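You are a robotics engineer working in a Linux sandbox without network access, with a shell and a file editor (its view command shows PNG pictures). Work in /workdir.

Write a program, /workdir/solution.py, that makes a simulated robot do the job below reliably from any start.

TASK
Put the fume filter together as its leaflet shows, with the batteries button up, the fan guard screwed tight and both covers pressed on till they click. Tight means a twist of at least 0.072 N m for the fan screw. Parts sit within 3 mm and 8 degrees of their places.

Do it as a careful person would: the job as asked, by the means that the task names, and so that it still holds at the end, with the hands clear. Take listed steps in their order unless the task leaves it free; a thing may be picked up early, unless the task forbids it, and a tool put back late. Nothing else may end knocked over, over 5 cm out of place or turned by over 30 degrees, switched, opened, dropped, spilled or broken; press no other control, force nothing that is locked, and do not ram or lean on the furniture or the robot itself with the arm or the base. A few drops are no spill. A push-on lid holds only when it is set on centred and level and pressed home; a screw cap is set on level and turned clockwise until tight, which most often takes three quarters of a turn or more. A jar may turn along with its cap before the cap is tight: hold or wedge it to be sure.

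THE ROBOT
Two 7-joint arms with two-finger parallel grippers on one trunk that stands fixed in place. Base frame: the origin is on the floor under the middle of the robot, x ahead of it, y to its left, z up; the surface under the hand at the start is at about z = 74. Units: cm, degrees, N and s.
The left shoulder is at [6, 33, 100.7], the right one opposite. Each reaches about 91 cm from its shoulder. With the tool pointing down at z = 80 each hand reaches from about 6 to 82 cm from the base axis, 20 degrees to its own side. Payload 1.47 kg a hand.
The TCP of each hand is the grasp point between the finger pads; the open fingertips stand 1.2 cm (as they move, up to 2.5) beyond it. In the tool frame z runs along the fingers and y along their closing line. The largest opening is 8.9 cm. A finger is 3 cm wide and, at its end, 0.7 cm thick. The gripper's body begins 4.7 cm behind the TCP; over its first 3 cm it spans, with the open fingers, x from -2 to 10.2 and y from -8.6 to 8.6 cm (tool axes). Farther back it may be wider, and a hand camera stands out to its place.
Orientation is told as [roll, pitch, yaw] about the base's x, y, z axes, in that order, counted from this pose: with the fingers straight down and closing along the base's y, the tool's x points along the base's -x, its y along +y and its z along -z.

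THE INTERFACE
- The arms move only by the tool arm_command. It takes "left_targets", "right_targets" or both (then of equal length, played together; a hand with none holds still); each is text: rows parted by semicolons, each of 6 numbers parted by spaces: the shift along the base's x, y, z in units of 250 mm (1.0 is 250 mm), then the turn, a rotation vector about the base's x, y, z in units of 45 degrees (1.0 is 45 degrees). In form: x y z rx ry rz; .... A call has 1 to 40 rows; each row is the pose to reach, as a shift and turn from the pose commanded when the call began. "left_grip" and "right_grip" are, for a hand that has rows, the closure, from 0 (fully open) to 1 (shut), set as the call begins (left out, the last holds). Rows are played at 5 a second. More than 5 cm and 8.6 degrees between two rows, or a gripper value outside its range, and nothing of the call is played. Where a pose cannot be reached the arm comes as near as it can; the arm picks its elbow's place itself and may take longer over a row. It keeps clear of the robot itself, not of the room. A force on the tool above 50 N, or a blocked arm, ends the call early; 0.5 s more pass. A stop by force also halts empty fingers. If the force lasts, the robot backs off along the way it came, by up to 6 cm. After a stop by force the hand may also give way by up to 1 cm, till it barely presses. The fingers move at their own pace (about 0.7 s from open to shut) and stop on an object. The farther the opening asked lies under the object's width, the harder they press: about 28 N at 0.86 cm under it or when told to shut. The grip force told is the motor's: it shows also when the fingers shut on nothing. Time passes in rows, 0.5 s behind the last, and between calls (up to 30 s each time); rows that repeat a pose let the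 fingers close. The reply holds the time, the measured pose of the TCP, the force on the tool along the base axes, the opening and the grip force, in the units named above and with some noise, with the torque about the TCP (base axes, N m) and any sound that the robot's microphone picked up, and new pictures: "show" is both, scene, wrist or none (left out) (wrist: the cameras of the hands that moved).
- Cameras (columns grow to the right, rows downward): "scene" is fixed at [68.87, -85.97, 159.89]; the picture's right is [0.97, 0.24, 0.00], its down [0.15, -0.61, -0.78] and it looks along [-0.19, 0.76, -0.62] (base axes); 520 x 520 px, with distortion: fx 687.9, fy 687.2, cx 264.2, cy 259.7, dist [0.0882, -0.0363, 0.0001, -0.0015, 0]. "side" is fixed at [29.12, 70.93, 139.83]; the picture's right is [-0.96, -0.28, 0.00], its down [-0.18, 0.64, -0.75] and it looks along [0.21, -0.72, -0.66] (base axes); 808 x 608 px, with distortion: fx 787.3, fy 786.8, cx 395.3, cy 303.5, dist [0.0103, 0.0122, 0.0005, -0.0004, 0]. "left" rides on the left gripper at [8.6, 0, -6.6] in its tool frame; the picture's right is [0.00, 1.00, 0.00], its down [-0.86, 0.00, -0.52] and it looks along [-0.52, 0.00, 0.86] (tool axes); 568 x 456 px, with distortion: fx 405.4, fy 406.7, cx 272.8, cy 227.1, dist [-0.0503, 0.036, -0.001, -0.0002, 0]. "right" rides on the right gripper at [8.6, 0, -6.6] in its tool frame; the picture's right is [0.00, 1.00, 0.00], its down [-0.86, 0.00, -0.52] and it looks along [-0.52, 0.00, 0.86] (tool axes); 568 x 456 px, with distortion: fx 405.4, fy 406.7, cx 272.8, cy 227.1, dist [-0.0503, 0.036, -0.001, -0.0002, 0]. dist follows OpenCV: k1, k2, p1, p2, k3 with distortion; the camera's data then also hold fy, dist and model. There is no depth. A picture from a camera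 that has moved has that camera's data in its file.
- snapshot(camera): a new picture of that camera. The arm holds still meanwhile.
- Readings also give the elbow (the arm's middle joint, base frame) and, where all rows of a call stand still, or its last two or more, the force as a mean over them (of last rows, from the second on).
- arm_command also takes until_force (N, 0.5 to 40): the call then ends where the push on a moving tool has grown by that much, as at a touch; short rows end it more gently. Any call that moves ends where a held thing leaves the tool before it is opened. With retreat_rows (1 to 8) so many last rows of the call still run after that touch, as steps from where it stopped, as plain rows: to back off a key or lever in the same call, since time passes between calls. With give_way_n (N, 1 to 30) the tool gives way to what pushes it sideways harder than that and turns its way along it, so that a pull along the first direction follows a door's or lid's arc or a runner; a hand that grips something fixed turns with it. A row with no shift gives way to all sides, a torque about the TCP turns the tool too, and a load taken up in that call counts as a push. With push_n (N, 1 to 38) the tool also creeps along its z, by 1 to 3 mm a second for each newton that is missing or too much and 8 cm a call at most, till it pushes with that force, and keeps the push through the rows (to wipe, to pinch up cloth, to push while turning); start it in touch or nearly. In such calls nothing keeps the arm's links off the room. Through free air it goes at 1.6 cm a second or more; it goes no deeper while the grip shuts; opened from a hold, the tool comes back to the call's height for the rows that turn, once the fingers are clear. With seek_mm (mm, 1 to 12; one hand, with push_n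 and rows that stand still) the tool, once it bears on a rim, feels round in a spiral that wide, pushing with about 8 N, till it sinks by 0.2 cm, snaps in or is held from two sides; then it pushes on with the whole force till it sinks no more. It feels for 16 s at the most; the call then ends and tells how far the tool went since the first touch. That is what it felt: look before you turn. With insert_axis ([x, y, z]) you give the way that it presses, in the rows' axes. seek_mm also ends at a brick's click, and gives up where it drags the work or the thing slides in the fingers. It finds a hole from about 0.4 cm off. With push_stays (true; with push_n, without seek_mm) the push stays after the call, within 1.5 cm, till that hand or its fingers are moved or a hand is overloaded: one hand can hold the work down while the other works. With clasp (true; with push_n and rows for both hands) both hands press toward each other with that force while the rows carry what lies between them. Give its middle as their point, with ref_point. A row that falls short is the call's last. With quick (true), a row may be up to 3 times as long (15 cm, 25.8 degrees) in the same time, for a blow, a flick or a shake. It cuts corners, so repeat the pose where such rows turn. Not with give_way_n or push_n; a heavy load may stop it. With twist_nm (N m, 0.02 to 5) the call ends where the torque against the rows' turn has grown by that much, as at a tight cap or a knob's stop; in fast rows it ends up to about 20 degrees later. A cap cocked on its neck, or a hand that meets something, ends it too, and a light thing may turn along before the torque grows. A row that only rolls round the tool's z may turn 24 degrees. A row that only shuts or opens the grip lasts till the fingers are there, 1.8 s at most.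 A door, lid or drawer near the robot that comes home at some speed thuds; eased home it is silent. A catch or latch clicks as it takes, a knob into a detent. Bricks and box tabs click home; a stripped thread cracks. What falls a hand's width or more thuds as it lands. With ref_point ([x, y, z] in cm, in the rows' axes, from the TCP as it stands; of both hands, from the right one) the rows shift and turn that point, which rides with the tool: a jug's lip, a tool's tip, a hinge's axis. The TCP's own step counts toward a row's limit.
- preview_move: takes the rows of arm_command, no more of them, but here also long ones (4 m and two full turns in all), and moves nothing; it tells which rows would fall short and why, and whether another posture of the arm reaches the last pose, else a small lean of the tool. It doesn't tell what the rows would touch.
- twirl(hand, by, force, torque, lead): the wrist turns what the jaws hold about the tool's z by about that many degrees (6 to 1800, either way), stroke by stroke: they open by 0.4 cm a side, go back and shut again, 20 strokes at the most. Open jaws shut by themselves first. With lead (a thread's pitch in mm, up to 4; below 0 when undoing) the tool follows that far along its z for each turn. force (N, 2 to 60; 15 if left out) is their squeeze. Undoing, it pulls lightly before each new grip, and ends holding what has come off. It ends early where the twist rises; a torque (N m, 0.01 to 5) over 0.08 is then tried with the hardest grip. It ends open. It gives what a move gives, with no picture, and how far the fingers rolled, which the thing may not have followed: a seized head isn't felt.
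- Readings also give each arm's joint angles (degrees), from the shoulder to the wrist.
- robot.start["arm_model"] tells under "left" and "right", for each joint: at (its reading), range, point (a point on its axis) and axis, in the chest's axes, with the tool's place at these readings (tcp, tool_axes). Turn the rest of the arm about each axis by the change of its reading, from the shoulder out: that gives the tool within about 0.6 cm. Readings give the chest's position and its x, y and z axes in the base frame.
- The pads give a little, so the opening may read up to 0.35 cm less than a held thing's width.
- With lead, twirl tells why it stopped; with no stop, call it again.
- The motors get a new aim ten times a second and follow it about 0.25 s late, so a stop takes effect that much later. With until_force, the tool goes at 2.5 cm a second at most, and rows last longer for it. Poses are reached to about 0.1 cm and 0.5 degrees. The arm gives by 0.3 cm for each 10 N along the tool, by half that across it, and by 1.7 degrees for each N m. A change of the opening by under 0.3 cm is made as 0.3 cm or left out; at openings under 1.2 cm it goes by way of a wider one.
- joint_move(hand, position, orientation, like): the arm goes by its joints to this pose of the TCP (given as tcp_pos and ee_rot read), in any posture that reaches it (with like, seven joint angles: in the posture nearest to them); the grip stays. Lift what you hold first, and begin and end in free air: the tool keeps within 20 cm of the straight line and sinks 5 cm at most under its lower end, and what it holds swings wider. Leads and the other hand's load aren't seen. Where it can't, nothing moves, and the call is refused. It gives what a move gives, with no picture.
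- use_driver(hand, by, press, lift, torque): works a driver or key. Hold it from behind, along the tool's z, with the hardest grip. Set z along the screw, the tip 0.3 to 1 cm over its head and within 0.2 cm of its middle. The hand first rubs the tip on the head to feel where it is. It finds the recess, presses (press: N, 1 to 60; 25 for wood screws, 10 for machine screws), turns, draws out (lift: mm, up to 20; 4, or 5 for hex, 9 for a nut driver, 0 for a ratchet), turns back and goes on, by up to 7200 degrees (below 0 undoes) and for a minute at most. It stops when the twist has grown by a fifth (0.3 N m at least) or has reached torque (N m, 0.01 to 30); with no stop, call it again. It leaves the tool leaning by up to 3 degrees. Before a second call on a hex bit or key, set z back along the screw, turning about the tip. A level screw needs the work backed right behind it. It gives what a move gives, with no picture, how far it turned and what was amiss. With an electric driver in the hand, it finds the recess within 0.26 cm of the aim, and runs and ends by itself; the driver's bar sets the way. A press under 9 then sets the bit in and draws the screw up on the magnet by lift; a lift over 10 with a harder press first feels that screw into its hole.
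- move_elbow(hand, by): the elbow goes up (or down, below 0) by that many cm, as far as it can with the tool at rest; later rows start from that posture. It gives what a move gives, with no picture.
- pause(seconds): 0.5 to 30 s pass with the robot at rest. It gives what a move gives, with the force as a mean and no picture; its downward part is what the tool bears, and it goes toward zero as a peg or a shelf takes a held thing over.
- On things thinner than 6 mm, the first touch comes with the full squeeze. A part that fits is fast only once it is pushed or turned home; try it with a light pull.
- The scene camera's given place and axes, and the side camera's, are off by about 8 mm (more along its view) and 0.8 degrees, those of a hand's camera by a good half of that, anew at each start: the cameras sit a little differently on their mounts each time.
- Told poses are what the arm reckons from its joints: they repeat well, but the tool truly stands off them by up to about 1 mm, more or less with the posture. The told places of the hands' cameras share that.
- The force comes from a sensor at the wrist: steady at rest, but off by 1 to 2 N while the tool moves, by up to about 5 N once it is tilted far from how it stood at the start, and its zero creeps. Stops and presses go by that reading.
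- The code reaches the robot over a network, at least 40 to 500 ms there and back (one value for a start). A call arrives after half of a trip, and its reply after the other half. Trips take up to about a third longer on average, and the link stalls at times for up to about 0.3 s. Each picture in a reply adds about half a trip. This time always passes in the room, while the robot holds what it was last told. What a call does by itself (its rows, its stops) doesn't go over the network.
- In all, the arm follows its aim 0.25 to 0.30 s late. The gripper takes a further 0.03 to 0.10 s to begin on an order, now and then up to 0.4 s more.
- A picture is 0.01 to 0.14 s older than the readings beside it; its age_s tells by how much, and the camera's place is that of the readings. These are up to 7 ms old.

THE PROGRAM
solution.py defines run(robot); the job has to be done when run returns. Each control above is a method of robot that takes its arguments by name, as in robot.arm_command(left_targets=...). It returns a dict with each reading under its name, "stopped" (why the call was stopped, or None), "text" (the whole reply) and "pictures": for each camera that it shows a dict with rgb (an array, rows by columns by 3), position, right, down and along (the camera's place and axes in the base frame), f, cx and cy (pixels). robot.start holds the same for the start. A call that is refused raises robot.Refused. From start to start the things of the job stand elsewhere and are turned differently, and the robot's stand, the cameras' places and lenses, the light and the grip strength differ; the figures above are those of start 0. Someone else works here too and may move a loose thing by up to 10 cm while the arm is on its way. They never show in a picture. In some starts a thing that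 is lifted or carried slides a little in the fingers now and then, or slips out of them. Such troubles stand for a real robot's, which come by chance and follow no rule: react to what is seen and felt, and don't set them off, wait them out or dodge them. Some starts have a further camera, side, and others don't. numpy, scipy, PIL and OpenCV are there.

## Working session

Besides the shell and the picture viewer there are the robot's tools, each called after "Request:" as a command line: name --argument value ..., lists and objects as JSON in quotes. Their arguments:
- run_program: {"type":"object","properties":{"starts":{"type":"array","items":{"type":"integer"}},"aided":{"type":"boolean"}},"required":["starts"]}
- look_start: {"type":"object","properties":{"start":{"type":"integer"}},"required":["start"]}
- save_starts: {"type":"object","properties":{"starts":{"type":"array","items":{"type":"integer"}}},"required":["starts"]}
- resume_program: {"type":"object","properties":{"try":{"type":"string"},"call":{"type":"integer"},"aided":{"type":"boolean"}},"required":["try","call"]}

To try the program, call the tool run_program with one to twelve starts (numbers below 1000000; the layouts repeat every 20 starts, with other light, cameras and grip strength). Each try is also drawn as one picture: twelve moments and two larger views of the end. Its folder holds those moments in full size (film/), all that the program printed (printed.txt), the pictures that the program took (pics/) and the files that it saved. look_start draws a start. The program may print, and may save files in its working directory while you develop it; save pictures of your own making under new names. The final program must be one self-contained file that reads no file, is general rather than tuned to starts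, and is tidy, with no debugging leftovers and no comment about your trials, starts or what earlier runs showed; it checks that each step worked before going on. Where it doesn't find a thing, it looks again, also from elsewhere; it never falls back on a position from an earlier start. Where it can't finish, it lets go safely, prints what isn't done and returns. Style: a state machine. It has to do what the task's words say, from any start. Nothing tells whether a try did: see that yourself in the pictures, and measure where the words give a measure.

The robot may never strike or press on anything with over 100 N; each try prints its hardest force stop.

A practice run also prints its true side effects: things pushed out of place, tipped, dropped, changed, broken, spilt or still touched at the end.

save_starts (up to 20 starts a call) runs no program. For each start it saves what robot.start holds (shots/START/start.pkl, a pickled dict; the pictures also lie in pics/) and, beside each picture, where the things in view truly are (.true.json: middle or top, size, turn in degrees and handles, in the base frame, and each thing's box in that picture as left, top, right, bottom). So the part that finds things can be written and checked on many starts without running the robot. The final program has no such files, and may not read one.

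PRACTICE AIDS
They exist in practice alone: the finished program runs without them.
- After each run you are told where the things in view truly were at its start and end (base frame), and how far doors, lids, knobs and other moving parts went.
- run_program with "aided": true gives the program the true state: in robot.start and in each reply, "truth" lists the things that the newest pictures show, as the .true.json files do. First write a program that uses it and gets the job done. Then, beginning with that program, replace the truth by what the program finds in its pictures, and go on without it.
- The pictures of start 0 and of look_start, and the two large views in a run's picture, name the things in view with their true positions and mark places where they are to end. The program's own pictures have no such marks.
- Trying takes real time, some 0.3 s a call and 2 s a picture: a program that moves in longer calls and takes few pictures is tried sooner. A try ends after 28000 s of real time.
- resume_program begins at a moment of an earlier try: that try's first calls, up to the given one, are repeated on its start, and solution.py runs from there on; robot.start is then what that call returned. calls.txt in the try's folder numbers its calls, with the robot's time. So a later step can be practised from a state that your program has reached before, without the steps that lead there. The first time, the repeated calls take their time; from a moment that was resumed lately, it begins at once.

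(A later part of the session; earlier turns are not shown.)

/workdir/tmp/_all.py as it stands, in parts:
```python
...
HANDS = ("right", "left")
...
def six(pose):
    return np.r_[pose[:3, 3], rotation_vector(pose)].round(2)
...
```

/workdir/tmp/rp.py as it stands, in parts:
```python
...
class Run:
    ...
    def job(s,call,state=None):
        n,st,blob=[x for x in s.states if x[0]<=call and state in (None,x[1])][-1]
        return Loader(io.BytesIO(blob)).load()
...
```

View /workdir/tmp/m.png

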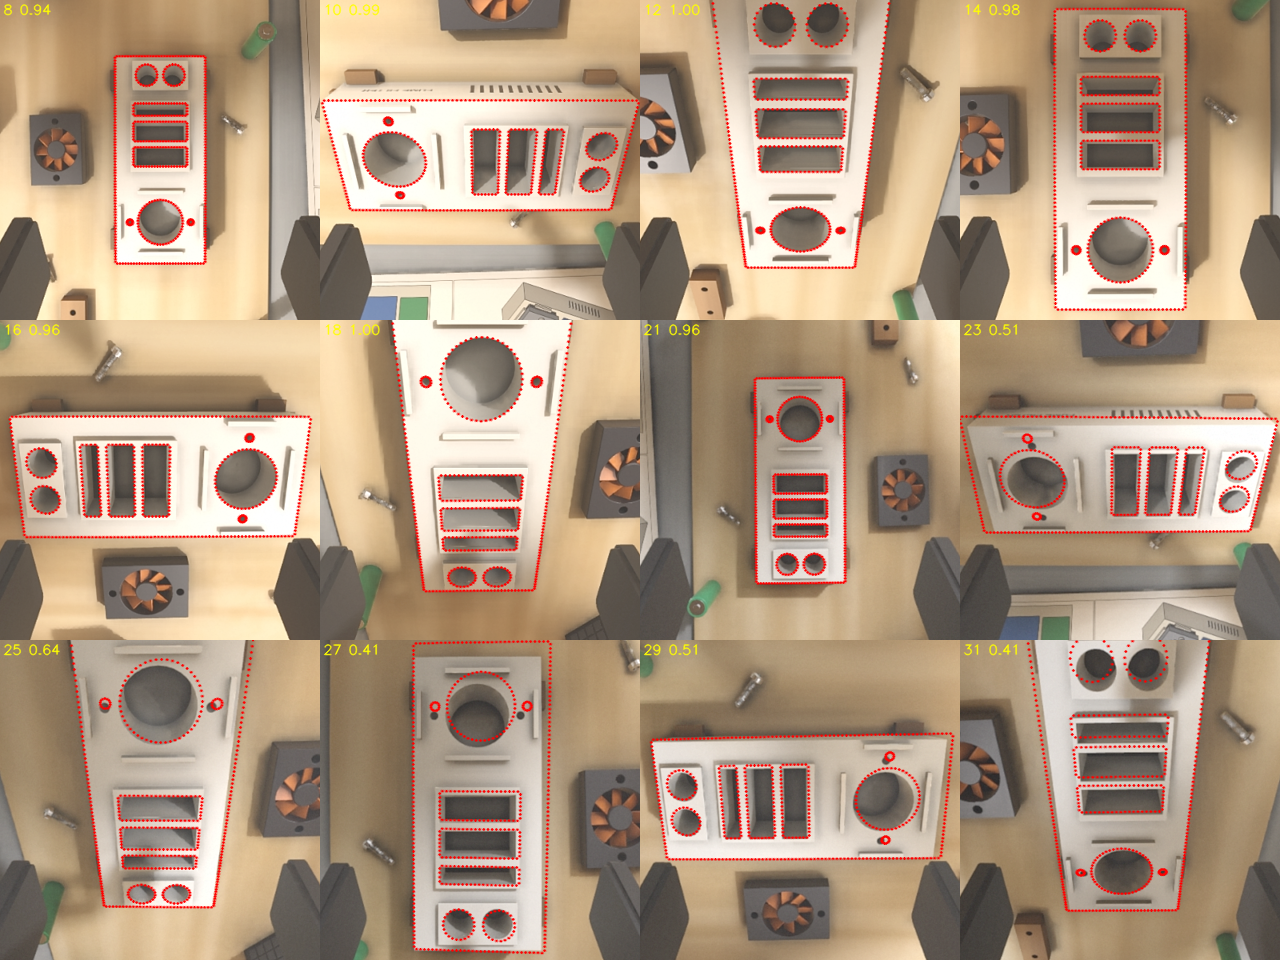

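```bash
cd /workdir; cat src/c_vision.py
```

```text
# --------------------------------------------------------------------------- pictures and edges

@dataclass
class Mount:
    """How a hand's camera, fingers and base stand off their told poses, and the camera's cast."""
    camera: np.ndarray = field(default_factory=lambda: np.eye(4))
    tool: np.ndarray = field(default_factory=lambda: np.eye(4))
    base: np.ndarray = field(default_factory=lambda: np.eye(4))
    white: np.ndarray = field(default_factory=lambda: np.zeros(2))


def ramp(values, none, full):
    return np.clip((values - none) / (full - none), 0, 1)


class View:
    """One picture of a hand camera, with where it was taken."""

    def __init__(self, picture, width, mount):
        self.width, self.mount, self.shades = width, mount, None
        self.rgb = picture["rgb"].astype(np.float32)
        self.soft = cv2.GaussianBlur(self.rgb, (0, 0), 1.0)
        self.told = frame(picture["along"], picture["down"], picture["position"])
        self.focal = np.array([picture["f"], picture.get("fy", picture["f"])])
        self.centre = np.array([picture["cx"], picture["cy"]])
        self.dist = np.array(picture.get("dist", np.zeros(5)), float)
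        self.size = np.array(self.rgb.shape[1::-1])

    @property
    def pose(self):
        return self.mount.base @ self.told @ self.mount.camera

    @property
    def tool(self):
        return self.mount.base @ self.told @ inverse(LENS) @ self.mount.tool

    @property
    def eye(self):
        return self.pose[:3, 3]

    def project(self, points, camera=None):
        local = place(inverse(self.pose if camera is None else camera), points)
        flat = np.clip(local[..., :2] / np.maximum(local[..., 2:], 0.5), -1.5, 1.5)
        x, y = flat[..., 0], flat[..., 1]
        k1, k2, p1, p2, k3 = self.dist
        r2 = x * x + y * y
        radial = 1 + r2 * (k1 + r2 * (k2 + r2 * k3))
        bent = np.stack([x * radial + 2 * p1 * x * y + p2 * (r2 + 2 * x * x),
                         y * radial + 2 * p2 * x * y + p1 * (r2 + 2 * y * y)], -1)
        return bent * self.focal + self.centre

    def rays(self, pixels):
        matrix = np.array([[self.focal[0], 0, self.centre[0]],
                           [0, self.focal[1], self.centre[1]], [0, 0, 1]])
        flat = cv2.undistortPoints(np.reshape(pixels, (-1, 1, 2)).astype(float), matrix, self.dist)
        return unit(np.c_[flat[:, 0], np.ones(len(flat))]) @ self.pose[:3, :3].T

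    def on_level(self, pixels, height):
        """Where the pixels' rays meet a level plane."""
        rays = self.rays(pixels)
        return self.eye + rays * (height - self.eye[2]) / np.minimum(rays[:, 2:], -0.05)

    def sample(self, pixels, image=None):
        pixels = pixels.astype(np.float32)
        return cv2.remap(self.rgb if image is None else image, pixels[..., 0], pixels[..., 1],
                         cv2.INTER_LINEAR, borderMode=cv2.BORDER_REPLICATE)

    def inside(self, pixels, border=4):
        return ((pixels > border) & (pixels < self.size - 1 - border)).all(-1)

    def fingers(self, margin=0.2):
        width = round(self.width + 0.2, 2)  # their inner faces are known better than the rest
        inner, tip = width / 2, fingertip(width)
        links = Boxes.spanning(*((-1.6, 1.6, side * inner, side * (inner + 2), tip - 6, tip - 3.5)
                                 for side in (-1, 1)))
        return (finger_boxes(width) + links).grown(margin).at(self.tool)

    def as_from(self, other):
        """This picture as if it were taken from another's place: true for what the hand holds."""
        twin = copy.copy(self)
        twin.told = other.told
        return twin

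    def opened(self):
        """This picture as if the fingers stood wider: the sides of what they hold then count as in sight."""
        twin = copy.copy(self)
        twin.width += 0.8
        return twin

    def outline(self, boxes):
        """A mask of the pixels that the boxes cover."""
        mask = np.zeros(self.rgb.shape[:2], np.uint8)
        for corners in self.project(boxes.corners()):
            cv2.fillConvexPoly(mask, cv2.convexHull(np.round(corners).astype(np.int32)), 1)
        return mask

    def free(self):
        """A mask of the pixels that the hand's own fingers leave free."""
        return 1 - self.outline(self.fingers())

    @property
    def tint(self):
        """How much greener and how much bluer than red each pixel is."""
        logs = np.log(self.soft + 4)
        return logs[..., 1:] - logs[..., :1]

    def slopes(self):
        """For each of eight directions, how clearly the picture changes along it, from -1 to 1."""
        logs = np.log(self.soft + 20)
        across, down = (cv2.Sobel(logs, -1, dx, 1 - dx, scale=0.125) for dx in (1, 0))
        steep = np.array([np.sqrt(((x * across + y * down) ** 2).mean(2))
                          for x, y, _ in compass(16)[:8].astype(np.float32)])
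        steep *= (steep / (steep.max(0) + 1e-6)) ** 6
        clear = np.array([cv2.GaussianBlur(layer / (layer + 0.02), (0, 0), 1.2) for layer in steep])
        return (clear - 0.6 * clear.mean(0)).astype(np.float16)

    def ground(self):
        """The rays of every fourth pixel, as a picture."""
        columns, rows = np.meshgrid(*(np.arange(1.5, end, 4) for end in self.size))
        return self.rays(np.stack([columns, rows], -1)).reshape(*rows.shape, 3)

    def covered(self, boxes):
        """A coarse mask of the pixels that boxes cover, however far these reach out of the picture."""
        hidden = boxes.hide(self.eye, self.eye + 200 * self.ground.reshape(-1, 3))
        return cv2.resize(hidden.reshape(self.ground.shape[:2]).astype(np.float32), self.size) > 0.5


class Edges:
    """Points on edges: each with the edge's way, the normals of the two faces that meet
    there, and the way to its darker side (zero where either side may be darker).
    Between the facets of a round wall an edge shows only as part of the outline.
    The core is a part of the body that may hide some of its own edges."""

    def __init__(self, rows=(), core=None):
        self.rows, self.core = np.reshape(rows, (-1, 5, 3)).astype(float), core
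        self.points, self.ways, self.first, self.second, self.dark = self.rows.swapaxes(0, 1)

    def __add__(self, other):
        return Edges(np.r_[self.rows, other.rows], self.core or other.core)

    def at(self, pose):
        rows = self.rows @ pose[:3, :3].T
        rows[:, 0] += pose[:3, 3]
        return Edges(rows, self.core and self.core.at(pose))

    def facing(self, eye):
        """Which of the edges the body itself leaves in sight."""
        sight = unit(eye - self.points)
        first, second = (self.first * sight).sum(1), (self.second * sight).sum(1)
        bend = 1 - (self.first * self.second).sum(1)
        shown = np.where((bend > 1e-6) & (bend < 0.2), first * second < 0, np.maximum(first, second) > 0.08)
        shown &= np.abs((self.ways * sight).sum(1)) < 0.97
        if self.core:
            shown[shown] = ~self.core.hide(eye, self.points[shown])
        return shown

    @classmethod
    def line(cls, start, end, first, second, dark=(0, 0, 0), spacing=0.25):
        way = np.subtract(end, start)
        length = np.linalg.norm(way)
        inset = min(0.15 / length, 0.3)
        steps = np.linspace(inset, 1 - inset, max(2, round(length / spacing)))
        return cls([(start + step * way, way / length, first, second, dark) for step in steps])

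    @classmethod
    def ring(cls, middle, radius, dark=0.0, normal=Z, rim=False):
        """A level circle; dark is 1 where its inside is darker, -1 where its outside is."""
        return cls([(middle + radius * out, np.cross(Z, out), normal, out if rim else normal,
                     -dark * out) for out in compass(max(14, round(radius * 25)))])

    @classmethod
    def wall(cls, radius, low, high, dark=0.0, spacing=0.25):
        """A round wall about the z axis, dark as for a ring."""
        outs, edges = compass(36), cls()
        for one, two in zip(outs, np.roll(outs, 1, 0)):
            out = unit(one + two)
            edges += cls.line(radius * out + low * Z, radius * out + high * Z, one, two,
                              -dark * out, spacing)
        return edges

    @classmethod
    def cylinder(cls, radius, low, high, spacing=0.25):
        return (cls.wall(radius, low, high, spacing=spacing) + cls.ring(high * Z, radius, rim=True)
                + cls.ring(low * Z, radius, normal=-Z, rim=True))

    @classmethod
    def skin(cls, loops, borders):
        """A smooth body through loops of points, which run anticlockwise and from below.
        borders gives the darker side for the loops at which its colour changes."""
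        along, upward = np.roll(loops, -1, 1) - loops, np.diff(loops, axis=0)
        faces, none = unit(np.cross(along[:-1] + along[1:], upward)), np.zeros_like(upward)
        middles, along = loops + along / 2, unit(along)
        hoops = np.stack([middles[1:-1], along[1:-1], faces[1:], faces[:-1], none[1:]], 2)
        edges = (cls(np.stack([loops[:-1] + upward / 2, unit(upward), faces, np.roll(faces, 1, 1), none], 2))
                 + cls(hoops[(faces[1:] * faces[:-1]).sum(2) < 0.9995]))
        for k, dark in borders.items():
            edges += cls(np.stack([middles[k], along[k], faces[k], faces[k], dark * upward[k]], 1))
        return edges

    @classmethod
    def rectangle(cls, middle, length, width, dark=0.0, normal=Z):
        """A level rectangle, dark as for a ring."""
        edges = cls()
        for out, along, reach, half in ((X, Y, length / 2, width / 2), (Y, X, width / 2, length / 2)):
            for side in (-1, 1):
                centre = middle + side * reach * out
                edges += cls.line(centre - half * along, centre + half * along,
                                  normal, normal, -dark * side * out)
        return edges

    @classmethod
    def box(cls, size):
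        half, edges = np.diag(size) / 2, cls()
        for axis in range(3):
            for one, two in itertools.product((-1, 1), repeat=2):
                a, b = one * half[axis - 1], two * half[axis - 2]
                edges += cls.line(a + b - half[axis], a + b + half[axis], unit(a), unit(b))
        return edges


def box_skin(size, spacing=0.55):
    """Patches of a box's surface: their middles, and normals as long as their areas."""
    patches = []
    for axis, side in itertools.product(range(3), (-1, 1)):
        counts = [1 if k == axis else max(2, round(size[k] / spacing)) for k in range(3)]
        steps = [[side / 2] if k == axis else (np.arange(n) + 0.5) / n - 0.5 for k, n in enumerate(counts)]
        normal = side * np.eye(3)[axis] * np.prod(size) / size[axis] / np.prod(counts)
        patches += [(np.multiply(step, size), normal) for step in itertools.product(*steps)]
    return np.array(patches)


def round_skin(radius, low, high, spacing=0.45, ends=True):
    """Patches of a cylinder about the z axis, as box_skin gives them."""
    count, outs = max(2, round((high - low) / spacing)), compass(12)
    patches = [(radius * out + z * Z, out * math.pi * radius * (high - low) / (6 * count))
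               for z in low + (np.arange(count) + 0.5) * (high - low) / count for out in outs]
    return np.array(patches + [(0.7 * radius * out + z * Z, side * Z * math.pi * radius ** 2 / 6)
                               for z, side in ((low, -1), (high, 1)) for out in outs[::2] if ends])


@dataclass
class Marks:
    """Edge points of a model and where they were found in one view."""
    view: View
    points: np.ndarray
    pixels: np.ndarray
    normals: np.ndarray
    weights: np.ndarray

    def errors(self, pose, camera=None):
        """How far the model's points lie off the edges found, in pixels."""
        off = self.view.project(place(pose, self.points), camera) - self.pixels
        return (off * self.normals).sum(1)


def edge_strength(slope, darker):
    """The strength of colour slopes; zero where they darken toward the wrong side."""
    return np.sqrt((slope ** 2).mean(-1)) * (slope.sum(-1) * darker[:, None] <= 0)


def best_slide(view, pixels, normals, darker, slide):
    """The shift of up to slide pixels that lays the whole model best on the picture's edges."""
    steps = np.linspace(-slide, slide, 2 * math.ceil(slide / 1.5) + 1)
    shifts = np.stack(np.meshgrid(steps, steps), -1).reshape(-1, 2)
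    some = slice(None, None, 1 + len(pixels) // 160)
    spots, normals = pixels[some, None] + shifts, normals[some, None]
    slope = (view.sample(spots + 1.2 * normals, view.soft)
             - view.sample(spots - 1.2 * normals, view.soft)) / 2.4
    strength = edge_strength(slope, darker[some])
    merit = (strength / (strength + 3)).mean(0) * (1 - 0.04 * (shifts ** 2).sum(1) / slide ** 2)
    return shifts[merit.argmax()]


def find_marks(view, edges, pose, reach, screens, slide=0):
    """Looks across each visible edge of a model, up to reach pixels, for the picture's edge."""
    seen = edges.at(pose)
    pixels = view.project(seen.points)
    keep = seen.facing(view.eye) & view.inside(pixels)
    keep[keep] = ~screens.hide(view.eye, seen.points[keep])
    if not keep.any():
        return Marks(view, np.zeros((0, 3)), np.zeros((0, 2)), np.zeros((0, 2)), np.zeros(0))
    points, pixels = seen.points[keep], pixels[keep]
    ways = unit(view.project(points + 0.01 * seen.ways[keep]) - pixels)
    normals = ways[:, ::-1] * (1, -1)
    darker = np.sign(((view.project(points + 0.01 * seen.dark[keep]) - pixels) * normals).sum(1))
    if slide:
        pixels = pixels + best_slide(view, pixels, normals, darker, slide)
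    steps = np.arange(-reach - 3, reach + 3.01, 0.5)
    across = pixels[:, None] + steps[None, :, None] * normals[:, None]
    profile = sum(view.sample(across + beside * ways[:, None]) for beside in (-2, -0.7, 0.7, 2)) / 4
    strength = edge_strength(2 * ndimage.gaussian_filter1d(profile, 1.6, axis=1, order=1), darker)
    peaks = (strength >= np.roll(strength, 1, 1)) & (strength > np.roll(strength, -1, 1))
    merit = np.sqrt(strength) * np.exp(-0.8 * (steps / reach) ** 2) * peaks * (np.abs(steps) <= reach)
    best, each = np.clip(merit.argmax(1), 1, len(steps) - 2), np.arange(len(points))
    before, top, after = (strength[each, best + k] for k in (-1, 0, 1))
    offset = steps[best] + 0.25 * np.clip((after - before) / (2 * top - before - after + 1e-6), -1, 1)
    weights = np.clip((top - 0.6) / 2.5, 0, 1) * (merit[each, best] > 0)
    return Marks(view, edges.points[keep], pixels + offset[:, None] * normals, normals, weights)


def robust_solve(errors_of, weights, spreads, scale, prior=None, rounds=3):
    """Gauss-Newton for small steps that make the errors (pixels) least, with outliers
    beyond about scale left out. Each step is drawn to -prior as if known to its spread."""
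    spreads = np.asarray(spreads, float)
    prior = np.zeros(len(spreads)) if prior is None else prior
    errors = errors_of(np.zeros(len(spreads)))
    slopes = np.column_stack([(errors_of(1e-3 * way) - errors) / 1e-3 for way in np.eye(len(spreads))])
    step = np.zeros(len(spreads))
    for _ in range(rounds):
        trust = weights / (1 + ((errors + slopes @ step) / scale) ** 2) ** 2
        step = np.linalg.solve(slopes.T * trust @ slopes + np.diag(spreads ** -2.0),
                               -slopes.T * trust @ errors - prior / spreads ** 2)
    return step


FAR = ((5, 25), (4, 8), (3, 0), (3, 0), (2, 0), (2, 0))  # rounds of a fit: reach and slide
WIDE = ((10, 12), (8, 0), (6, 0), (5, 0), (4, 0), (3, 0))
NEAR = ((4, 7), (4, 0), (3, 0), (2, 0), (2, 0))
HELD = ((4, 7), (4, 0), (3, 0), (3, 0))


@dataclass
class Fit:
    pose: np.ndarray
    marks: list

    @property
    def count(self):
        return sum(len(marks.points) for marks in self.marks)

    def support(self, tolerance):
        """How many of the model's points have an edge within so many pixels."""
        return sum(marks.weights @ (np.abs(marks.errors(self.pose)) < tolerance) for marks in self.marks)

    def share_within(self, tolerance):
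        return self.support(tolerance) / max(self.count, 12)

    @property
    def share(self):
        """The share of the model's visible edges that the pictures bear out."""
        return self.share_within(0.9)


def fit_pose(views, edges, guess, spreads, rounds, screens=Boxes(), pivot=None):
    """Moves a model from a guess till its edges lie on the pictures'. The guess is good to its
    spreads along and about the axes of pivot: by default the base's axes at the model's middle."""
    pivot = shift(*guess[:3, 3]) if pivot is None else pivot
    local, step = inverse(pivot) @ guess, np.zeros(6)
    for reach, slide in rounds:
        marks = [find_marks(view, edges, pivot @ nudge(step) @ local, reach, screens + view.fingers(), slide)
                 for view in views]
        step = step + robust_solve(
            lambda more: np.concatenate([m.errors(pivot @ nudge(step + more) @ local) for m in marks]),
            np.concatenate([m.weights for m in marks]), spreads, 30 if slide else reach / 2.5, step)
    return Fit(pivot @ nudge(step) @ local, marks)


def refit(views, edges, guess, spreads, screens):
    """The best fit near a guess or farther along the bench, where the views bear that out better."""
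    best = fit_pose(views, edges, guess, spreads, NEAR, screens)
    fits = [fit_pose(views, edges, best.pose @ shift(along), spreads, NEAR[1:], screens)
            for along in (-0.3, 0.3, -0.6, 0.6)]
    fits.append(fit_pose(views, edges, guess, np.multiply(spreads, (5, 5, 1, 1, 1, 4)), FAR, screens))
    most = max(fit.count for fit in [best] + fits)
    return max([best] + fits, key=lambda fit: fit.support(0.9) - (0.04 * most + 15) * min(2, distance(fit.pose, guess)))
```

```bash
cd /workdir; cat > tmp/c2.py <<'E'
from rp import *
import glob,os
for name in sorted(os.listdir('/workdir/runs')):
    if not name.startswith(('050','04')) or not os.path.exists(f'/workdir/runs/{name}/states.pkl'): continue
    R=Run(name)
    s=[x for x in R.states if x[1]=='SURVEY']
    if not s or R.states[0][1]!='CALIBRATE': continue
    try: job=R.job(s[0][0],'SURVEY')
    except Exception as e: print(name,e); continue
    for h in HANDS:
        m=job.rig.arms[h].mount
        print(name,s[0][0],h[0],six(m.camera),six(m.tool)[:3],six(m.base)[:3] if h=='left' else '')
E
cd tmp; OMP_NUM_THREADS=1 timeout 300 python3 c2.py | tail -44
```

```text
045_start39 32 r [ 0.23  0.5   0.4  -0.06  0.46 -0.21] [-0.01  0.01 -0.  ] 
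045_start39 32 l [ 0.04 -0.33  0.8   0.1  -0.33  0.27] [-0.01 -0.01 -0.01] [-0.22 -0.31  0.02]
045_start41 32 r [0.48 0.14 0.82 0.15 0.16 0.24] [-0.01  0.01 -0.  ] 
045_start41 32 l [-0.45 -0.29  0.49 -0.45  0.04  0.11] [-0.   -0.   -0.01] [-0.11 -0.13  0.05]
045_start45 32 r [ 0.16  0.04  0.56  0.07  0.07 -0.38] [-0.    0.    0.02] 
045_start45 32 l [ 0.25  0.51  0.47 -0.32  0.3  -0.15] [-0.02  0.01 -0.01] [0.06 0.29 0.09]
045_start54 32 r [ 0.11 -0.33 -0.83 -0.06  0.74  0.09] [0.01 0.01 0.01] 
045_start54 32 l [-0.12  0.34 -0.17 -0.23  0.07  0.11] [-0.02  0.01 -0.01] [-0.25  0.34 -0.04]
046_start43 31 r [-0.3  -0.03 -0.11  0.13  0.03 -0.19] [-0.01 -0.01 -0.  ] 
046_start43 31 l [-0.15  0.09  1.3   0.03  0.22 -0.05] [-0.01 -0.01 -0.01] [0.07 0.31 0.13]
046_start46 32 r [ 0.24 -0.49  0.27 -0.71  0.05  0.19] [-0.01  0.01 -0.  ] 
046_start46 32 l [ 0.1   0.07 -0.1  -0.33 -0.04 -0.19] [-0.01  0.   -0.  ] [0.1  0.07 0.14]
046_start49 32 r [-0.52  0.49 -0.24 -0.12  0.08 -0.59] [ 0. -0. -0.] 
046_start49 32 l [ 0.02  0.09  1.   -0.06  0.42  0.  ] [-0.01  0.01 -0.01] [-0.16  0.    0.08]
046_start51 32 r [-0.32  0.11  0.29 -0.05  0.05  0.01] [-0.02 -0.01 -0.01] 
046_start51 32 l [ 0.06 -0.24 -0.6  -0.09  0.38 -0.3 ] [-0.01  0.01 -0.  ] [-0.06  0.22  0.17]
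046_start52 31 r [-0.13 -0.39  0.33 -0.29 -0.24 -0.07] [-0.01  0.01 -0.01] 
046_start52 31 l [ 0.37  0.25 -1.    0.25 -0.3  -0.14] [-0.02 -0.01  0.02] [-0.1  -0.04  0.06]
046_start56 31 r [ 0.51  0.16  0.87 -0.18  0.21 -0.13] [-0.02  0.04 -0.01] 
046_start56 31 l [ 0.18  0.26  0.1  -0.7   0.17  0.06] [ 0.   -0.   -0.01] [ 0.02 -0.14 -0.07]
046_start57 32 r [-0.19  0.02 -0.17  0.09  0.35  0.31] [-0.01  0.01 -0.  ] 
046_start57 32 l [-0.31  0.25 -0.42  0.    0.58  0.23] [ 0.   -0.   -0.01] [ 0.08 -0.18  0.07]
046_start58 32 r [-0.04 -0.01  0.38 -0.25  0.13  0.19] [0.01 0.01 0.  ] 
046_start58 32 l [ 0.02 -0.17  0.47 -0.49  0.18 -0.12] [-0.01  0.01 -0.  ] [0.01 0.17 0.04]
050_start60 32 r [-0.48  0.45 -0.28 -0.24  0.04 -0.37] [-0.    0.01 -0.  ] 
050_start60 32 l [ 0.4   0.15 -0.44 -0.33  0.08 -0.56] [-0.    0.01 -0.01] [-0.17  0.11  0.06]
050_start62 32 r [-0.33  0.2  -0.06 -0.06  0.3  -0.18] [0.01 0.01 0.02] 
050_start62 32 l [-0.41 -0.42 -0.7  -0.16  0.45 -0.03] [0.   0.01 0.  ] [0.11 0.07 0.04]
050_start64 32 r [ 0.18  0.1  -0.67 -0.25  0.07 -0.13] [0.01 0.01 0.01] 
050_start64 32 l [-0.41  0.56  0.49 -0.09  0.    0.09] [-0.01  0.   -0.01] [-0.24  0.11  0.1 ]
050_start67 155 r [-0.23  0.17 -0.67 -0.37  0.16  0.25] [0.01 0.   0.01] 
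050_start67 155 l [-0.04 -0.09 -1.28 -0.18 -0.36  0.31] [ 0.28  0.01 -0.03] [-0.01 -0.03  0.65]
050_start68 31 r [ 0.19 -0.32  0.17 -0.56 -0.32 -0.21] [-0.    0.01 -0.  ] 
050_start68 31 l [ 0.38  0.26 -0.28  0.37  0.19 -0.12] [-0.01  0.01  0.  ] [ 0.14 -0.01  0.03]
050_start69 32 r [ 0.19 -0.05  0.62  0.06 -0.01 -0.11] [ 0.    0.02 -0.01] 
050_start69 32 l [ 0.03 -0.02 -0.9   0.39 -0.07 -0.27] [0.   0.   0.01] [0.04 0.09 0.04]
050_start70 31 r [-0.03  0.05 -0.2  -0.04  0.13  0.37] [-0.01 -0.01 -0.02] 
050_start70 31 l [-0.17  0.22  0.05  0.04  0.14  0.14] [-0.01 -0.01 -0.01] [-0.15  0.19  0.11]
050_start72 31 r [ 0.16 -0.24  0.29  0.01  0.01 -0.4 ] [-0.01 -0.01 -0.  ] 
050_start72 31 l [-0.44 -0.41 -0.64 -0.01  0.06 -0.1 ] [-0.01 -0.02 -0.  ] [-0.06  0.11  0.05]
050_start75 32 r [-0.12 -0.15  0.41  0.66 -0.02  0.3 ] [-0.01  0.01  0.01] 
050_start75 32 l [-0.45  0.47  0.82 -0.55  0.48 -0.32] [-0.01 -0.   -0.01] [-0.17 -0.03  0.04]
050_start77 32 r [0.63 0.15 0.03 0.13 0.5  0.2 ] [-0.01  0.02  0.  ] 
050_start77 32 l [ 0.05 -0.    0.15 -0.09 -0.2   0.48] [-0.    0.   -0.02] [-0.03  0.01  0.01]
```

```bash
cd /workdir; tmp/lg 050_start67 300 600 n | cut -c1-170
```

```text
sight [ 0.03 -0.09 0. -0. 0. 0.34] 0.85
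sight [-0.02 0.04 0. -0. -0. -0.16] 0.78
at take [-0.02 0. 0.01 -0. 0.1 -0.15]
== FIT @308 carbon cartridge setbacks=0 cpu=56 wall=525
hold carbon cartridge [0.43 0.01 3.53] [ 0.22 -0.1 0.11] [0.01 0.01 0. ] 0.7 216
housing [0.17 0.05 0. 0. 0. 0.03] 0.74 354
aimed [-0.02 0.03 3.76 -0.08 0.35 -0.46]
lowered [ 0.02 0.04 -0.01 -0.09 0.35 0.04]
== CHECK @320 carbon cartridge setbacks=0 cpu=56 wall=547
housing [-0.01 -0.02 0. -0. -0. -0.04] 0.83 422
seated? [-0.08 0.04 0.07 -0.23 0.82 -0.05] 0.68
== PLAN @321 carbon cartridge setbacks=0 cpu=56 wall=548
plan carbon cartridge left FIT tilt 0 w 4.6 6.4 cost 1.69 [ -3.49 -18.22 -1.01 -0.01 0.03 93.76] [ -0.3 0. -0.6 -0. 0. 180. ]
== TAKE @321 carbon cartridge setbacks=0 cpu=56 wall=548
sight [ 0.03 0.07 -0. -0. -0. 1.1 ] 0.85
sight [ 0.05 0. 0.01 -0. -0. 0.24] 0.72
at take [ 0.12 0.06 0.04 0.15 -0.18 -0.1 ]
== FIT @330 carbon cartridge setbacks=0 cpu=57 wall=560
slid? 0.62 0.75
hold carbon cartridge [-0.19 0.02 3.06] [-0.42 0.65 0.21] [ 0.32 0.02 -0.45] 0.7 216
housing [-0.14 -0.03 -0. -0. -0. -0.03] 0.9 150
aimed [ 0. -0.04 4.07 0.24 0.15 0.31]
lowered [-0.01 -0.14 4.08 0.24 0.15 0.31]
sought [-0.16 -0.16 2.37 -0.95 -1.06 0.3 ] : it sank and bears again or is held from two sides; the commanded pose is now the measured one
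lowered [-0.15 -0.16 2.38 -0.85 -0.95 0.3 ]
== CHECK @345 carbon cartridge setbacks=0 cpu=58 wall=608
housing [-0.04 -0.08 0. 0. 0. 0.04] 0.83 369
seated? [ 0.06 -0.02 0.03 -0.18 -1.45 -0.04] 0.63
== PLAN @346 fan setbacks=0 cpu=58 wall=609
plan fan left FIT tilt 0 w 5.0 6.8 cost 1.29 [ -0.85 -10.04 -2.9 -0.04 -0.01 -88.8 ] [5.5 0. 0.7 0. 0. 0. ]
== TAKE @346 fan setbacks=0 cpu=59 wall=609
sight [ 0.1 0.14 -0.01 0. 0. 0.19] 0.8
sight [-0.01 -0. -0.02 0. -0. -0.15] 0.7
at take [-0.03 -0.12 -0.06 0. -0.05 0.05]
== FIT @354 fan setbacks=0 cpu=59 wall=619
slid? 0.37 0.76
hold fan [0.29 0.01 1.71] [-0.01 -0.32 0.08] [ 0.26 0.01 -0.52] 0.73 412
housing [ 0.14 -0.1 -0. -0. -0. -0.14] 0.62 189
TROUBLE the part has slid too far in the fingers
== RECOVER @358 fan setbacks=1 cpu=61 wall=629
== SET_DOWN @359 fan setbacks=1 cpu=62 wall=634
slid? 0.7 0.7
hold fan [0.3 0.01 1.7 ] [ 0.01 0.07 -0.02] [ 0.01 -0. -0.01] 0.63 412
lowered [ 0.01 -0.01 0.59 0.08 0.13 0.08]
inspect fan (([ -0.09 -15.16 -2.87 -0.03 0.02 0.1 ]) (0.46))
== PLAN @377 fan setbacks=1.5 cpu=70 wall=673
plan fan left FIT tilt 0 w 5.0 6.8 cost 1.05 [ -0.09 -15.16 -2.87 -0.03 0.02 0.1 ] [5.5 0. 0.7 0. 0. 0. ]
== TAKE @377 fan setbacks=1.5 cpu=70 wall=673
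sight [-0.12 -0.03 -0.01 -0. -0. -0.02] 0.8
sight [ 0.02 -0.01 -0.01 -0. 0. -0.16] 0.72
at take [-0.06 -0.03 0.02 0.46 -0.11 -0.2 ]
== FIT @385 fan setbacks=1.5 cpu=70 wall=686
slid? 0.34 0.75
hold fan [0.33 0. 1.71] [-0.13 -0.49 -0.23] [ 0.26 0. -0.45] 0.73 412
housing [-0.03 -0.03 -0. 0. 0. 0.1 ] 0.68 181
TROUBLE the part has slid too far in the fingers
== RECOVER @389 fan setbacks=2.5 cpu=72 wall=694
== SET_DOWN @390 fan setbacks=2.5 cpu=73 wall=699
slid? 0.69 0.69
hold fan [0.34 0. 1.7 ] [-0.15 0.06 -0.06] [ 0.01 -0. -0.01] 0.62 412
lowered [ 0.03 -0.04 0.61 -0. 0.05 0.22]
inspect fan (([ -0.09 -15.15 -2.87 -0.03 0.01 0.28]) (0.48))
== PLAN @408 fan setbacks=3.0 cpu=84 wall=740
== SURVEY @408 fan setbacks=3.0 cpu=84 wall=740
housing [ 0. 0.16 -0. 0. 0. 0.07] 0.64 2655
== PLAN @427 fan setbacks=3.0 cpu=87 wall=785
plan fan right FIT tilt 0 w 5.0 6.8 cost 1.16 [ -0.09 -15.15 -2.87 -0.02 -0.05 -179.72] [ 5.5 -0. 0.7 -0. 0. 180. ]
== TAKE @427 fan setbacks=3.0 cpu=87 wall=785
sight [-0.18 -0.09 -0.01 0. 0. 0.01] 0.82
sight [ 0.01 -0.02 -0.01 0. -0. -0.12] 0.74
at take [-0.08 0. -0.08 -0.2 0.2 -0.18]
== FIT @435 fan setbacks=3.0 cpu=87 wall=797
hold fan [ 0.02 -0.01 2.33] [0.13 0.32 0.08] [-0.06 -0.01 0.07] 0.64 412
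housing [ 0.05 0.01 -0. 0. 0. 0.02] 0.75 209
aimed [-0.05 0.05 0.64 0.29 -0.15 -0.06]
lowered [ 0. 0.08 -0. 0.49 0.35 -0.06]
== CHECK @447 fan setbacks=3.0 cpu=88 wall=816
housing [ 0.04 -0.06 -0. 0. 0. 0.05] 0.81 386
seated? [-0.02 0.04 -0.09 0.37 0.32 -0.06] 0.72
== PLAN @448 fan guard setbacks=0 cpu=88 wall=817
plan fan guard right FIT tilt 0 w 5.6 7.4 cost 1.69 [30.48 10.23 -3.18 -0.03 0.02 11.69] [ 5.5 0. 1.28 -0. 0. 180. ]
== TAKE @448 fan guard setbacks=0 cpu=88 wall=817
sight [ 0.05 -0.08 -0.01 0. 0. -0.11] 0.98
sight [-0.01 -0.01 -0.01 0. 0. -0.22] 0.84
at take [-0.01 0.05 -0.01 0.29 -0.1 0.19]
== FIT @456 fan guard setbacks=0 cpu=88 wall=829
slid? 0.79 0.79
hold fan guard [-0.03 -0. 1.97] [-0.02 0.17 0.15] [-0.05 -0. 0.05] 0.64 688
housing [-0.02 0.06 -0. 0. 0. 0.03] 0.72 229
aimed [-0.04 -0.03 0.82 0.34 -0.1 -0.11]
lowered [-0.05 0.05 0.46 0.34 -0.1 -0.11]
sought [ 0.16 -0.04 -0. 0.14 -0.6 -0.11]
lowered [ 0.16 -0.03 0.01 0.14 -0.6 0.09]
== CHECK @471 fan guard setbacks=0 cpu=91 wall=927
housing [ 0. 0.03 -0. 0. 0. 0.11] 0.73 397
seated? [0.09 0.12 0.01 0.24 0.28 0. ] 0.74
== PLAN @472 screw setbacks=0 cpu=91 wall=928
plan screw right FIT rack tilt 28 w 0.9 2.7 cost 1.27 [ 10.98 -11.12 -3.24 110.12 18.71 -122.34] [ 18.2 -8.5 -1.75 -0. -0. -90. ]
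== TAKE @472 screw setbacks=0 cpu=92 wall=929
holder [ 0.02 -0. -0. -0. -0. -0.09] 0.98 94
sight [-0.02 0.02 0. -0. -0. -2. ] 0.9
sight [-0.02 -0.04 0. 0. 0. 2. ] 0.86
at take [-0.04 -0.01 0.07 -0.15 0.4 0.15]
== FIT @486 screw setbacks=0 cpu=92 wall=961
hold screw [-0.74 0.01 3.06] [-0.32 0. 0.17] [-0.02 0.01 -0.04] 0.93 100
aimed [ 0.05 0.02 1.01 0.1 -0.07 0.05]
lowered [ 0.04 0.02 0.17 0.1 -0.07 0.05]
lowered [ 0.06 0.01 -0.35 0.1 -0.07 0.05]
== CHECK @498 screw setbacks=0 cpu=92 wall=998
housing [0. 0. 0. 0. 0. 0.] 0.0 0
holder [ 0.04 0. -0. 0. -0. -0.15] 0.88 90
hole 0.38
holder [ 0.04 -0.01 -0. 0. -0. -0.15] 0.88 90
hole 0.83
in rack? [(([14.84 -8.5 -2.3 ]) (-0.06)) (([18.24 -8.51 -2.3 ]) (0.69))]
== PLAN @499 screw setbacks=0.5 cpu=93 wall=999
plan screw right FIT tilt 0 w 0.9 2.7 cost 1.37 [ 18.24 -8.51 -2.3 -0. -0. -90. ] [ 5.5 2.7 1.2 -0. -0. -90. ]
== TAKE @499 screw setbacks=0.5 cpu=93 wall=999
holder [ 0.03 -0.03 -0. 0. -0. -0.23] 0.95 90
hole 0.98
sight [-0.03 0.01 0. 0. 0. 0. ] 0.7
holder [ 0.02 -0.03 -0. 0. -0. -0.14] 0.71 72
hole 1.01
sight [-0. 0.01 -0. 0. 0. 0. ] 0.71
at take [ 0.03 -0.03 -0.06 -0.29 -0.23 -0.33]
== FIT @508 screw setbacks=0.5 cpu=94 wall=1013
hold screw [ 0.03 -0.03 3.32] [ 1.55 1.53 -0.01] [ 0.04 -0.03 -0. ] 0.66 92
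housing [-0.01 0.01 0. -0. -0. -0.03] 0.7 476
guard [ 0.1 0.05 0.03 -0.02 -0.01 0.07] 0.98 108
aimed [ 0.11 -0.03 2.17 -0.23 -0.63 -0.04]
lowered [-0. 0.01 0.05 0.07 -0.12 0.45]
lowered [-0. 0.01 0.05 0.07 -0.12 0.45]
before '' |
twirl 's rolled: 1039.0\nstrokes: 8' |
== CHECK @528 screw setbacks=0.5 cpu=95 wall=1256
housing [0.15 0.06 0. 0. 0. 0.13] 0.63 754
guard [ 0.03 0.01 -0.02 0.05 0.03 -0.59] 0.94 334
hole 0.86
== PLAN @529 screw setbacks=0 cpu=95 wall=1257
plan screw right SET_DOWN tilt 84 w 0.9 2.7 cost 1.81 [ -3.52 7.15 -3.24 -35.99 78.39 39.93] [ 0. -12. -3.24 -0. 84. 0. ]
== TAKE @529 screw setbacks=0 cpu=99 wall=1261
TROUBLE the arm was stopped on its way
== RECOVER @531 screw setbacks=1 cpu=99 wall=1277
== LOCATE @533 screw setbacks=1 cpu=99 wall=1281
inspect screw (([ -3.57 7.12 -3.24 -36.1 78.35 40.06]) (0.86))
== PLAN @543 screw setbacks=1 cpu=101 wall=1298
plan screw right SET_DOWN tilt 84 w 0.9 2.7 cost 3.31 [ -3.57 7.12 -3.24 -36.1 78.35 40.06] [ 0. -12. -3.24 64.84 64.84 -72.01]
== TAKE @543 screw setbacks=1 cpu=104 wall=1301
sight [ 0.02 0.02 -0. -0. -0. 2.25] 0.84
sight [-0.09 -0. 0. 0. 0. -3.25] 0.87
at take [-0. 0.07 0.01 0.1 -0. 0.23]
== SET_DOWN @555 screw setbacks=1 cpu=105 wall=1328
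hold screw [ 2.3 -0.04 2.15] [ 0.18 -0.01 -1.71] [ 0.01 -0.04 -0. ] 0.73 118
lowered [-0.03 -0.02 -0.02 -0.23 0.04 -0.05]
inspect screw (([ 0.06 -12.01 -3.24 65.18 64.6 -72.45]) (0.77))
== PLAN @577 screw setbacks=1.5 cpu=107 wall=1384
plan screw left FIT rack tilt 28 w 0.9 2.7 cost 1.23 [ 0.06 -12.01 -3.24 65.18 64.6 -72.45] [14.8 -8.5 -1.75 -0. 0. 90. ]
== TAKE @577 screw setbacks=1.5 cpu=107 wall=1384
holder [-0.01 -0.19 0. -0. -0. -0.19] 1.0 94
sight [ 0.49 0.08 0. 0. -0. 3. ] 0.84
TROUBLE the fingers met something
== RECOVER @588 screw setbacks=2.5 cpu=108 wall=1411
== LOCATE @590 screw setbacks=2.5 cpu=108 wall=1415
inspect screw (([ -0.03 -12.08 -3.24 63.62 65.58 -70.72]) (0.71))
== PLAN @599 screw setbacks=2.5 cpu=110 wall=1435
plan screw right FIT rack tilt 28 w 0.9 2.7 cost 1.56 [ -0.03 -12.08 -3.24 63.62 65.58 -70.72] [14.8 -8.5 -1.75 0. 0. 0. ]
== TAKE @599 screw setbacks=2.5 cpu=111 wall=1435
```

```bash
cd /workdir; tmp/lg 050_start67 524 535 j | cut -c1-220; cat runs/050_start67/printed.txt | head -30; grep -n "^53[01]" runs/050_start67/calls.txt | cut -c1-300
```

```text
 #524 r n=1 p=[59.33 -13.09 83.27] r=[0.1 -0.1 -179.0] f=[0.7 0.9 0.2] w=1.77 j=[16 28 5 103 -3 50 22]
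 #525 look right
before '' |
 #526 r twirl n=1 {'by': 1800 'lead': 0.8 'torque': 0.04} p=[59.21 -13.0 82.94] r=[0.6 -0.1 -6.5] f=[0.8 0.8 0.4] w=1.48 j=[72 51 -66 100 52 65 175] {'fingers rolled': 1039.0 'strokes': 8}
 #527 look right
twirl 's rolled: 1039.0\nstrokes: 8' |
 #528 r n=3 p=[59.2 -12.99 87.89] r=[0.6 -0.1 -6.5] f=[0.9 0.4 0.1] w=1.48 j=[75 52 -74 98 53 73 175]
== CHECK @528 screw setbacks=0.5 cpu=95 wall=1256
 #529 look right
housing [0.15 0.06 0. 0. 0. 0.13] 0.63 754
guard [ 0.03 0.01 -0.02 0.05 0.03 -0.59] 0.94 334
hole 0.86
== PLAN @529 screw setbacks=0 cpu=95 wall=1257
plan screw right SET_DOWN tilt 84 w 0.9 2.7 cost 1.81 [ -3.52 7.15 -3.24 -35.99 78.39 39.93] [ 0. -12. -3.24 -0. 84. 0. ]
== TAKE @529 screw setbacks=0 cpu=99 wall=1261
 #530 r n=1 {'grip': 0.696} p=[59.2 -13.0 87.87] r=[0.6 -0.1 -6.5] f=[0.7 0.8 0.2] w=2.69 j=[75 52 -74 98 53 73 175]
 #531 r joint_mov n=1 p=[56.5 -11.93 82.52] r=[18.9 -12.4 104.3] f=[-1.0 -0.8 4.2] w=2.72 j=[44 45 -38 84 37 83 72] ight hand): the force on the tool passed its limit at 57 N (the readings a
TROUBLE the arm was stopped on its way
== RECOVER @531 screw setbacks=1 cpu=99 wall=1277
 #532 r n=2 p=[56.44 -11.83 84.56] r=[18.8 -12.5 104.1] f=[0.9 0.1 0.0] w=2.72 j=[45 43 -38 83 36 85 73] 
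 #533 r n=1 {'grip': 0.0} p=[56.43 -11.83 84.55] r=[18.8 -12.5 104.1] f=[0.9 0.2 0.1] w=8.87 j=[45 43 -38 83 36 85 73] 
== LOCATE @533 screw setbacks=1 cpu=99 wall=1281
 #534 r joint_mov n=1 p=[62.47 -4.08 85.67] r=[0.1 0.1 0.2] f=[0.6 0.9 0.7] w=8.87 j=[26 38 2 81 -1 60 -152] 
 #535 look right
calibrate, battery: the housing is not seen clearly
calibrate, battery: the housing is not seen clearly
calibrate, battery: the housing is not seen clearly
calibrate, battery: the housing is not seen clearly
fit, fan: the part has slid too far in the fingers
fit, fan: the part has slid too far in the fingers
take, screw: the arm was stopped on its way
take, screw: the fingers met something
fit, green cover: the part does not go in
set_down, green cover: something is in the way
set_down, green cover: something is in the way
set_down, green cover: something is in the way
set_down, green cover: something is in the way
set_down, green cover: something is in the way
Not done: green cover
530:530 976.2 s arm_command
531:531 979.5 s joint_move
```

```bash
cd /workdir; cat src/b_robot_model.py; cat src/head.py
```

```text
# --------------------------------------------------------------------------- the robot's shape

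HANDS = ("right", "left")
SIDE = {"right": -1.0, "left": 1.0}
OPEN = 8.89
LENS = frame((-0.5158, 0, 0.8567), (-0.8567, 0, -0.5158), (8.6, 0, -6.6))  # camera in the tool
UPPER_ARM, FOREARM, WRIST_OFFSET, WRIST_TO_TCP = (5.25, 29.3), (-7.75, 34.25), 7.6, 24.7
JOINT_RANGE = np.array([[-170, 170], [-110, 112], [-170, 170], [32, 170],
                        [-170, 170], [14, 165], [-168, 168]])
OTHER_SHOULDER = {hand: Boxes.spanning((-2, 14, -25 * side, -41 * side, 60, 108)) for hand, side in SIDE.items()}
TRUNK = sum(OTHER_SHOULDER.values(), Boxes.spanning((-12, 14, -45, 45, 0, 75)))


def fingertip(width):
    """How far the fingertips stand beyond the TCP at an opening."""
    return math.sqrt(5.5 ** 2 - (width / 2 - 0.9) ** 2) - 3.0


@functools.lru_cache(maxsize=256)
def finger_boxes(width):
    tip, inner = fingertip(width), width / 2
    boxes = Boxes()
    for side in (-1, 1):
        boxes += Boxes.spanning(
            (-1.55, 1.55, side * inner, side * (inner + 0.72), tip - 1.2, tip),
            (-1.6, 1.6, side * inner, side * (inner + 1.35), tip - 4.4, tip - 1.2))
    return boxes


@functools.lru_cache(maxsize=256)
def hand_boxes(width):
    """The fingers' links, the gripper's body and the camera, in the tool frame."""
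    tip, inner = fingertip(width), width / 2
    boxes = Boxes()
    for side in (-1, 1):
        boxes += Boxes.bar((0, side * (inner + 0.7), tip - 3.9),
                           (0, side * (inner + 3.0), tip - 6.6), 1.0, 1.6)
    return (boxes + Boxes.bar((3, 0, -12.8), (8.5, 0, -8.8), 0.7, 0.7, Y)
            + Boxes.spanning((-2.6, 2.6, -5.4, 5.4, -7.7, -4.7), (-3.8, 3.8, -5.4, 5.4, -19, -7.7),
                             (-6.1, -3.0, -2.5, 2.5, -12.3, -7.8))
            + Boxes.spanning((-1.5, 1.5, -1.3, 1.3, -3.0, 0.0)).at(LENS))


def posture(hand, tool):
    """Joint angles with the elbow up and the arm's joints in the room; None out of reach."""
    mirror = np.diag([1.0, -SIDE[hand], 1.0, 1.0])
    tool = mirror @ tool @ mirror
    shoulder, way = np.array([6.0, -33.0, 100.7]), tool[:3, 2]
    flange = tool[:3, 3] - WRIST_TO_TCP * way - shoulder
    upper, fore = math.hypot(*UPPER_ARM), math.hypot(*FOREARM)
    forearm = unit([flange[0], flange[1], -0.3 * np.linalg.norm(flange)])
    for _ in range(12):
        wrist = flange - WRIST_OFFSET * unit(forearm - forearm @ way * way)
        span = min(np.linalg.norm(wrist), upper + fore - 1e-6)
        bend = math.acos(max(-1.0, (span ** 2 - upper ** 2 - fore ** 2) / (2 * upper * fore)))
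        swing = math.atan2(wrist[1], wrist[0])
        lean = (math.atan2(math.hypot(*wrist[:2]), wrist[2])
                - math.atan2(fore * math.sin(bend), upper + fore * math.cos(bend)))
        pitch = lean + bend - math.atan2(*FOREARM)
        out = np.array([math.cos(swing), math.sin(swing), 0.0])
        forearm = unit(0.4 * forearm + math.sin(pitch) * out + math.cos(pitch) * Z)
    swing, pitch, lift = np.degrees([swing, pitch, lean - math.atan2(*UPPER_ARM)])
    rest = (turn(Y, -pitch) @ turn(Z, -swing) @ tool @ turn(Z, 180))[:3, :3]
    angles = np.r_[swing, lift, 0.0, pitch - lift, np.degrees(
        [math.atan2(rest[1, 2], rest[0, 2]), math.acos(min(1.0, rest[2, 2])),
         math.atan2(rest[2, 1], -rest[2, 0])])]
    if (angles < JOINT_RANGE[:, 0]).any() or (angles > JOINT_RANGE[:, 1]).any():
        return None
    elbow = upper * (math.sin(lean) * out + math.cos(lean) * Z)
    return angles, place(mirror, shoulder + np.array([elbow, wrist, flange]))


def arm_boxes(joints, tool):
    """Forearm and wrist, from the elbow, the wrist's middle and the last joint."""
    elbow, wrist, flange = joints
    across = np.cross(flange - wrist, tool[:3, 2])
    return (Boxes.bar(elbow, wrist, 5.5, 5.5, across)
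            + Boxes.bar(wrist - 4.5 * unit(flange - wrist), flange, 4.8, 7.0, across)
            + Boxes.bar(flange - 4 * tool[:3, 2], flange + 7 * tool[:3, 2], 4.2, 4.2, across))


def forward(hand, angles):
    """The tool's pose and the arm's joints, as posture gives them, at these joint angles."""
    mirror = np.diag([1.0, -SIDE[hand], 1.0, 1.0])
    elbow = (shift(6, -33, 100.7) @ turn(Z, angles[0]) @ turn(Y, angles[1]) @ turn(Z, angles[2])
             @ shift(UPPER_ARM[0], 0, UPPER_ARM[1]) @ turn(Y, angles[3]))
    wrist = elbow @ shift(FOREARM[0], 0, FOREARM[1]) @ turn(Z, angles[4]) @ turn(Y, angles[5])
    flange = wrist @ shift(x=-WRIST_OFFSET)
    tool = flange @ turn(Z, angles[6] + 180) @ shift(z=WRIST_TO_TCP)
    return mirror @ tool @ mirror, place(mirror, [p[:3, 3] for p in (elbow, wrist, flange)])


def facing(hand, yaw, pitch=0.0):
    """The tool pointing down, turned inward by yaw; at a pitch of 31 its camera looks down."""
    return turn(Z, SIDE[hand] * yaw) @ turn(Y, pitch) @ DOWN


def aimed_at(attitude, point, away):
    """The tool's pose, in this attitude, whose camera sees a point from so far away."""
    camera = placed_at(attitude, (0, 0, 0)) @ LENS
    return placed_at(attitude, point - away * camera[:3, 2] - camera[:3, 3])


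"""Puts the fume filter together in the leaflet's order: batteries, dust filter, carbon cartridges,
fan, guard, screws, covers.

The hands' cameras are calibrated on the housing. Parts are found by their colours and placed by
fitting edge models to the pictures. Each one is taken by sight, measured in the fingers, lowered
into its seat by feel and looked at afterwards. The state machine is the class Job at the end.
"""
import contextlib
import copy
import enum
import functools
import itertools
import math
from dataclasses import dataclass, field, replace

import cv2
import numpy as np
from scipy import ndimage
from scipy.spatial.transform import Rotation
```

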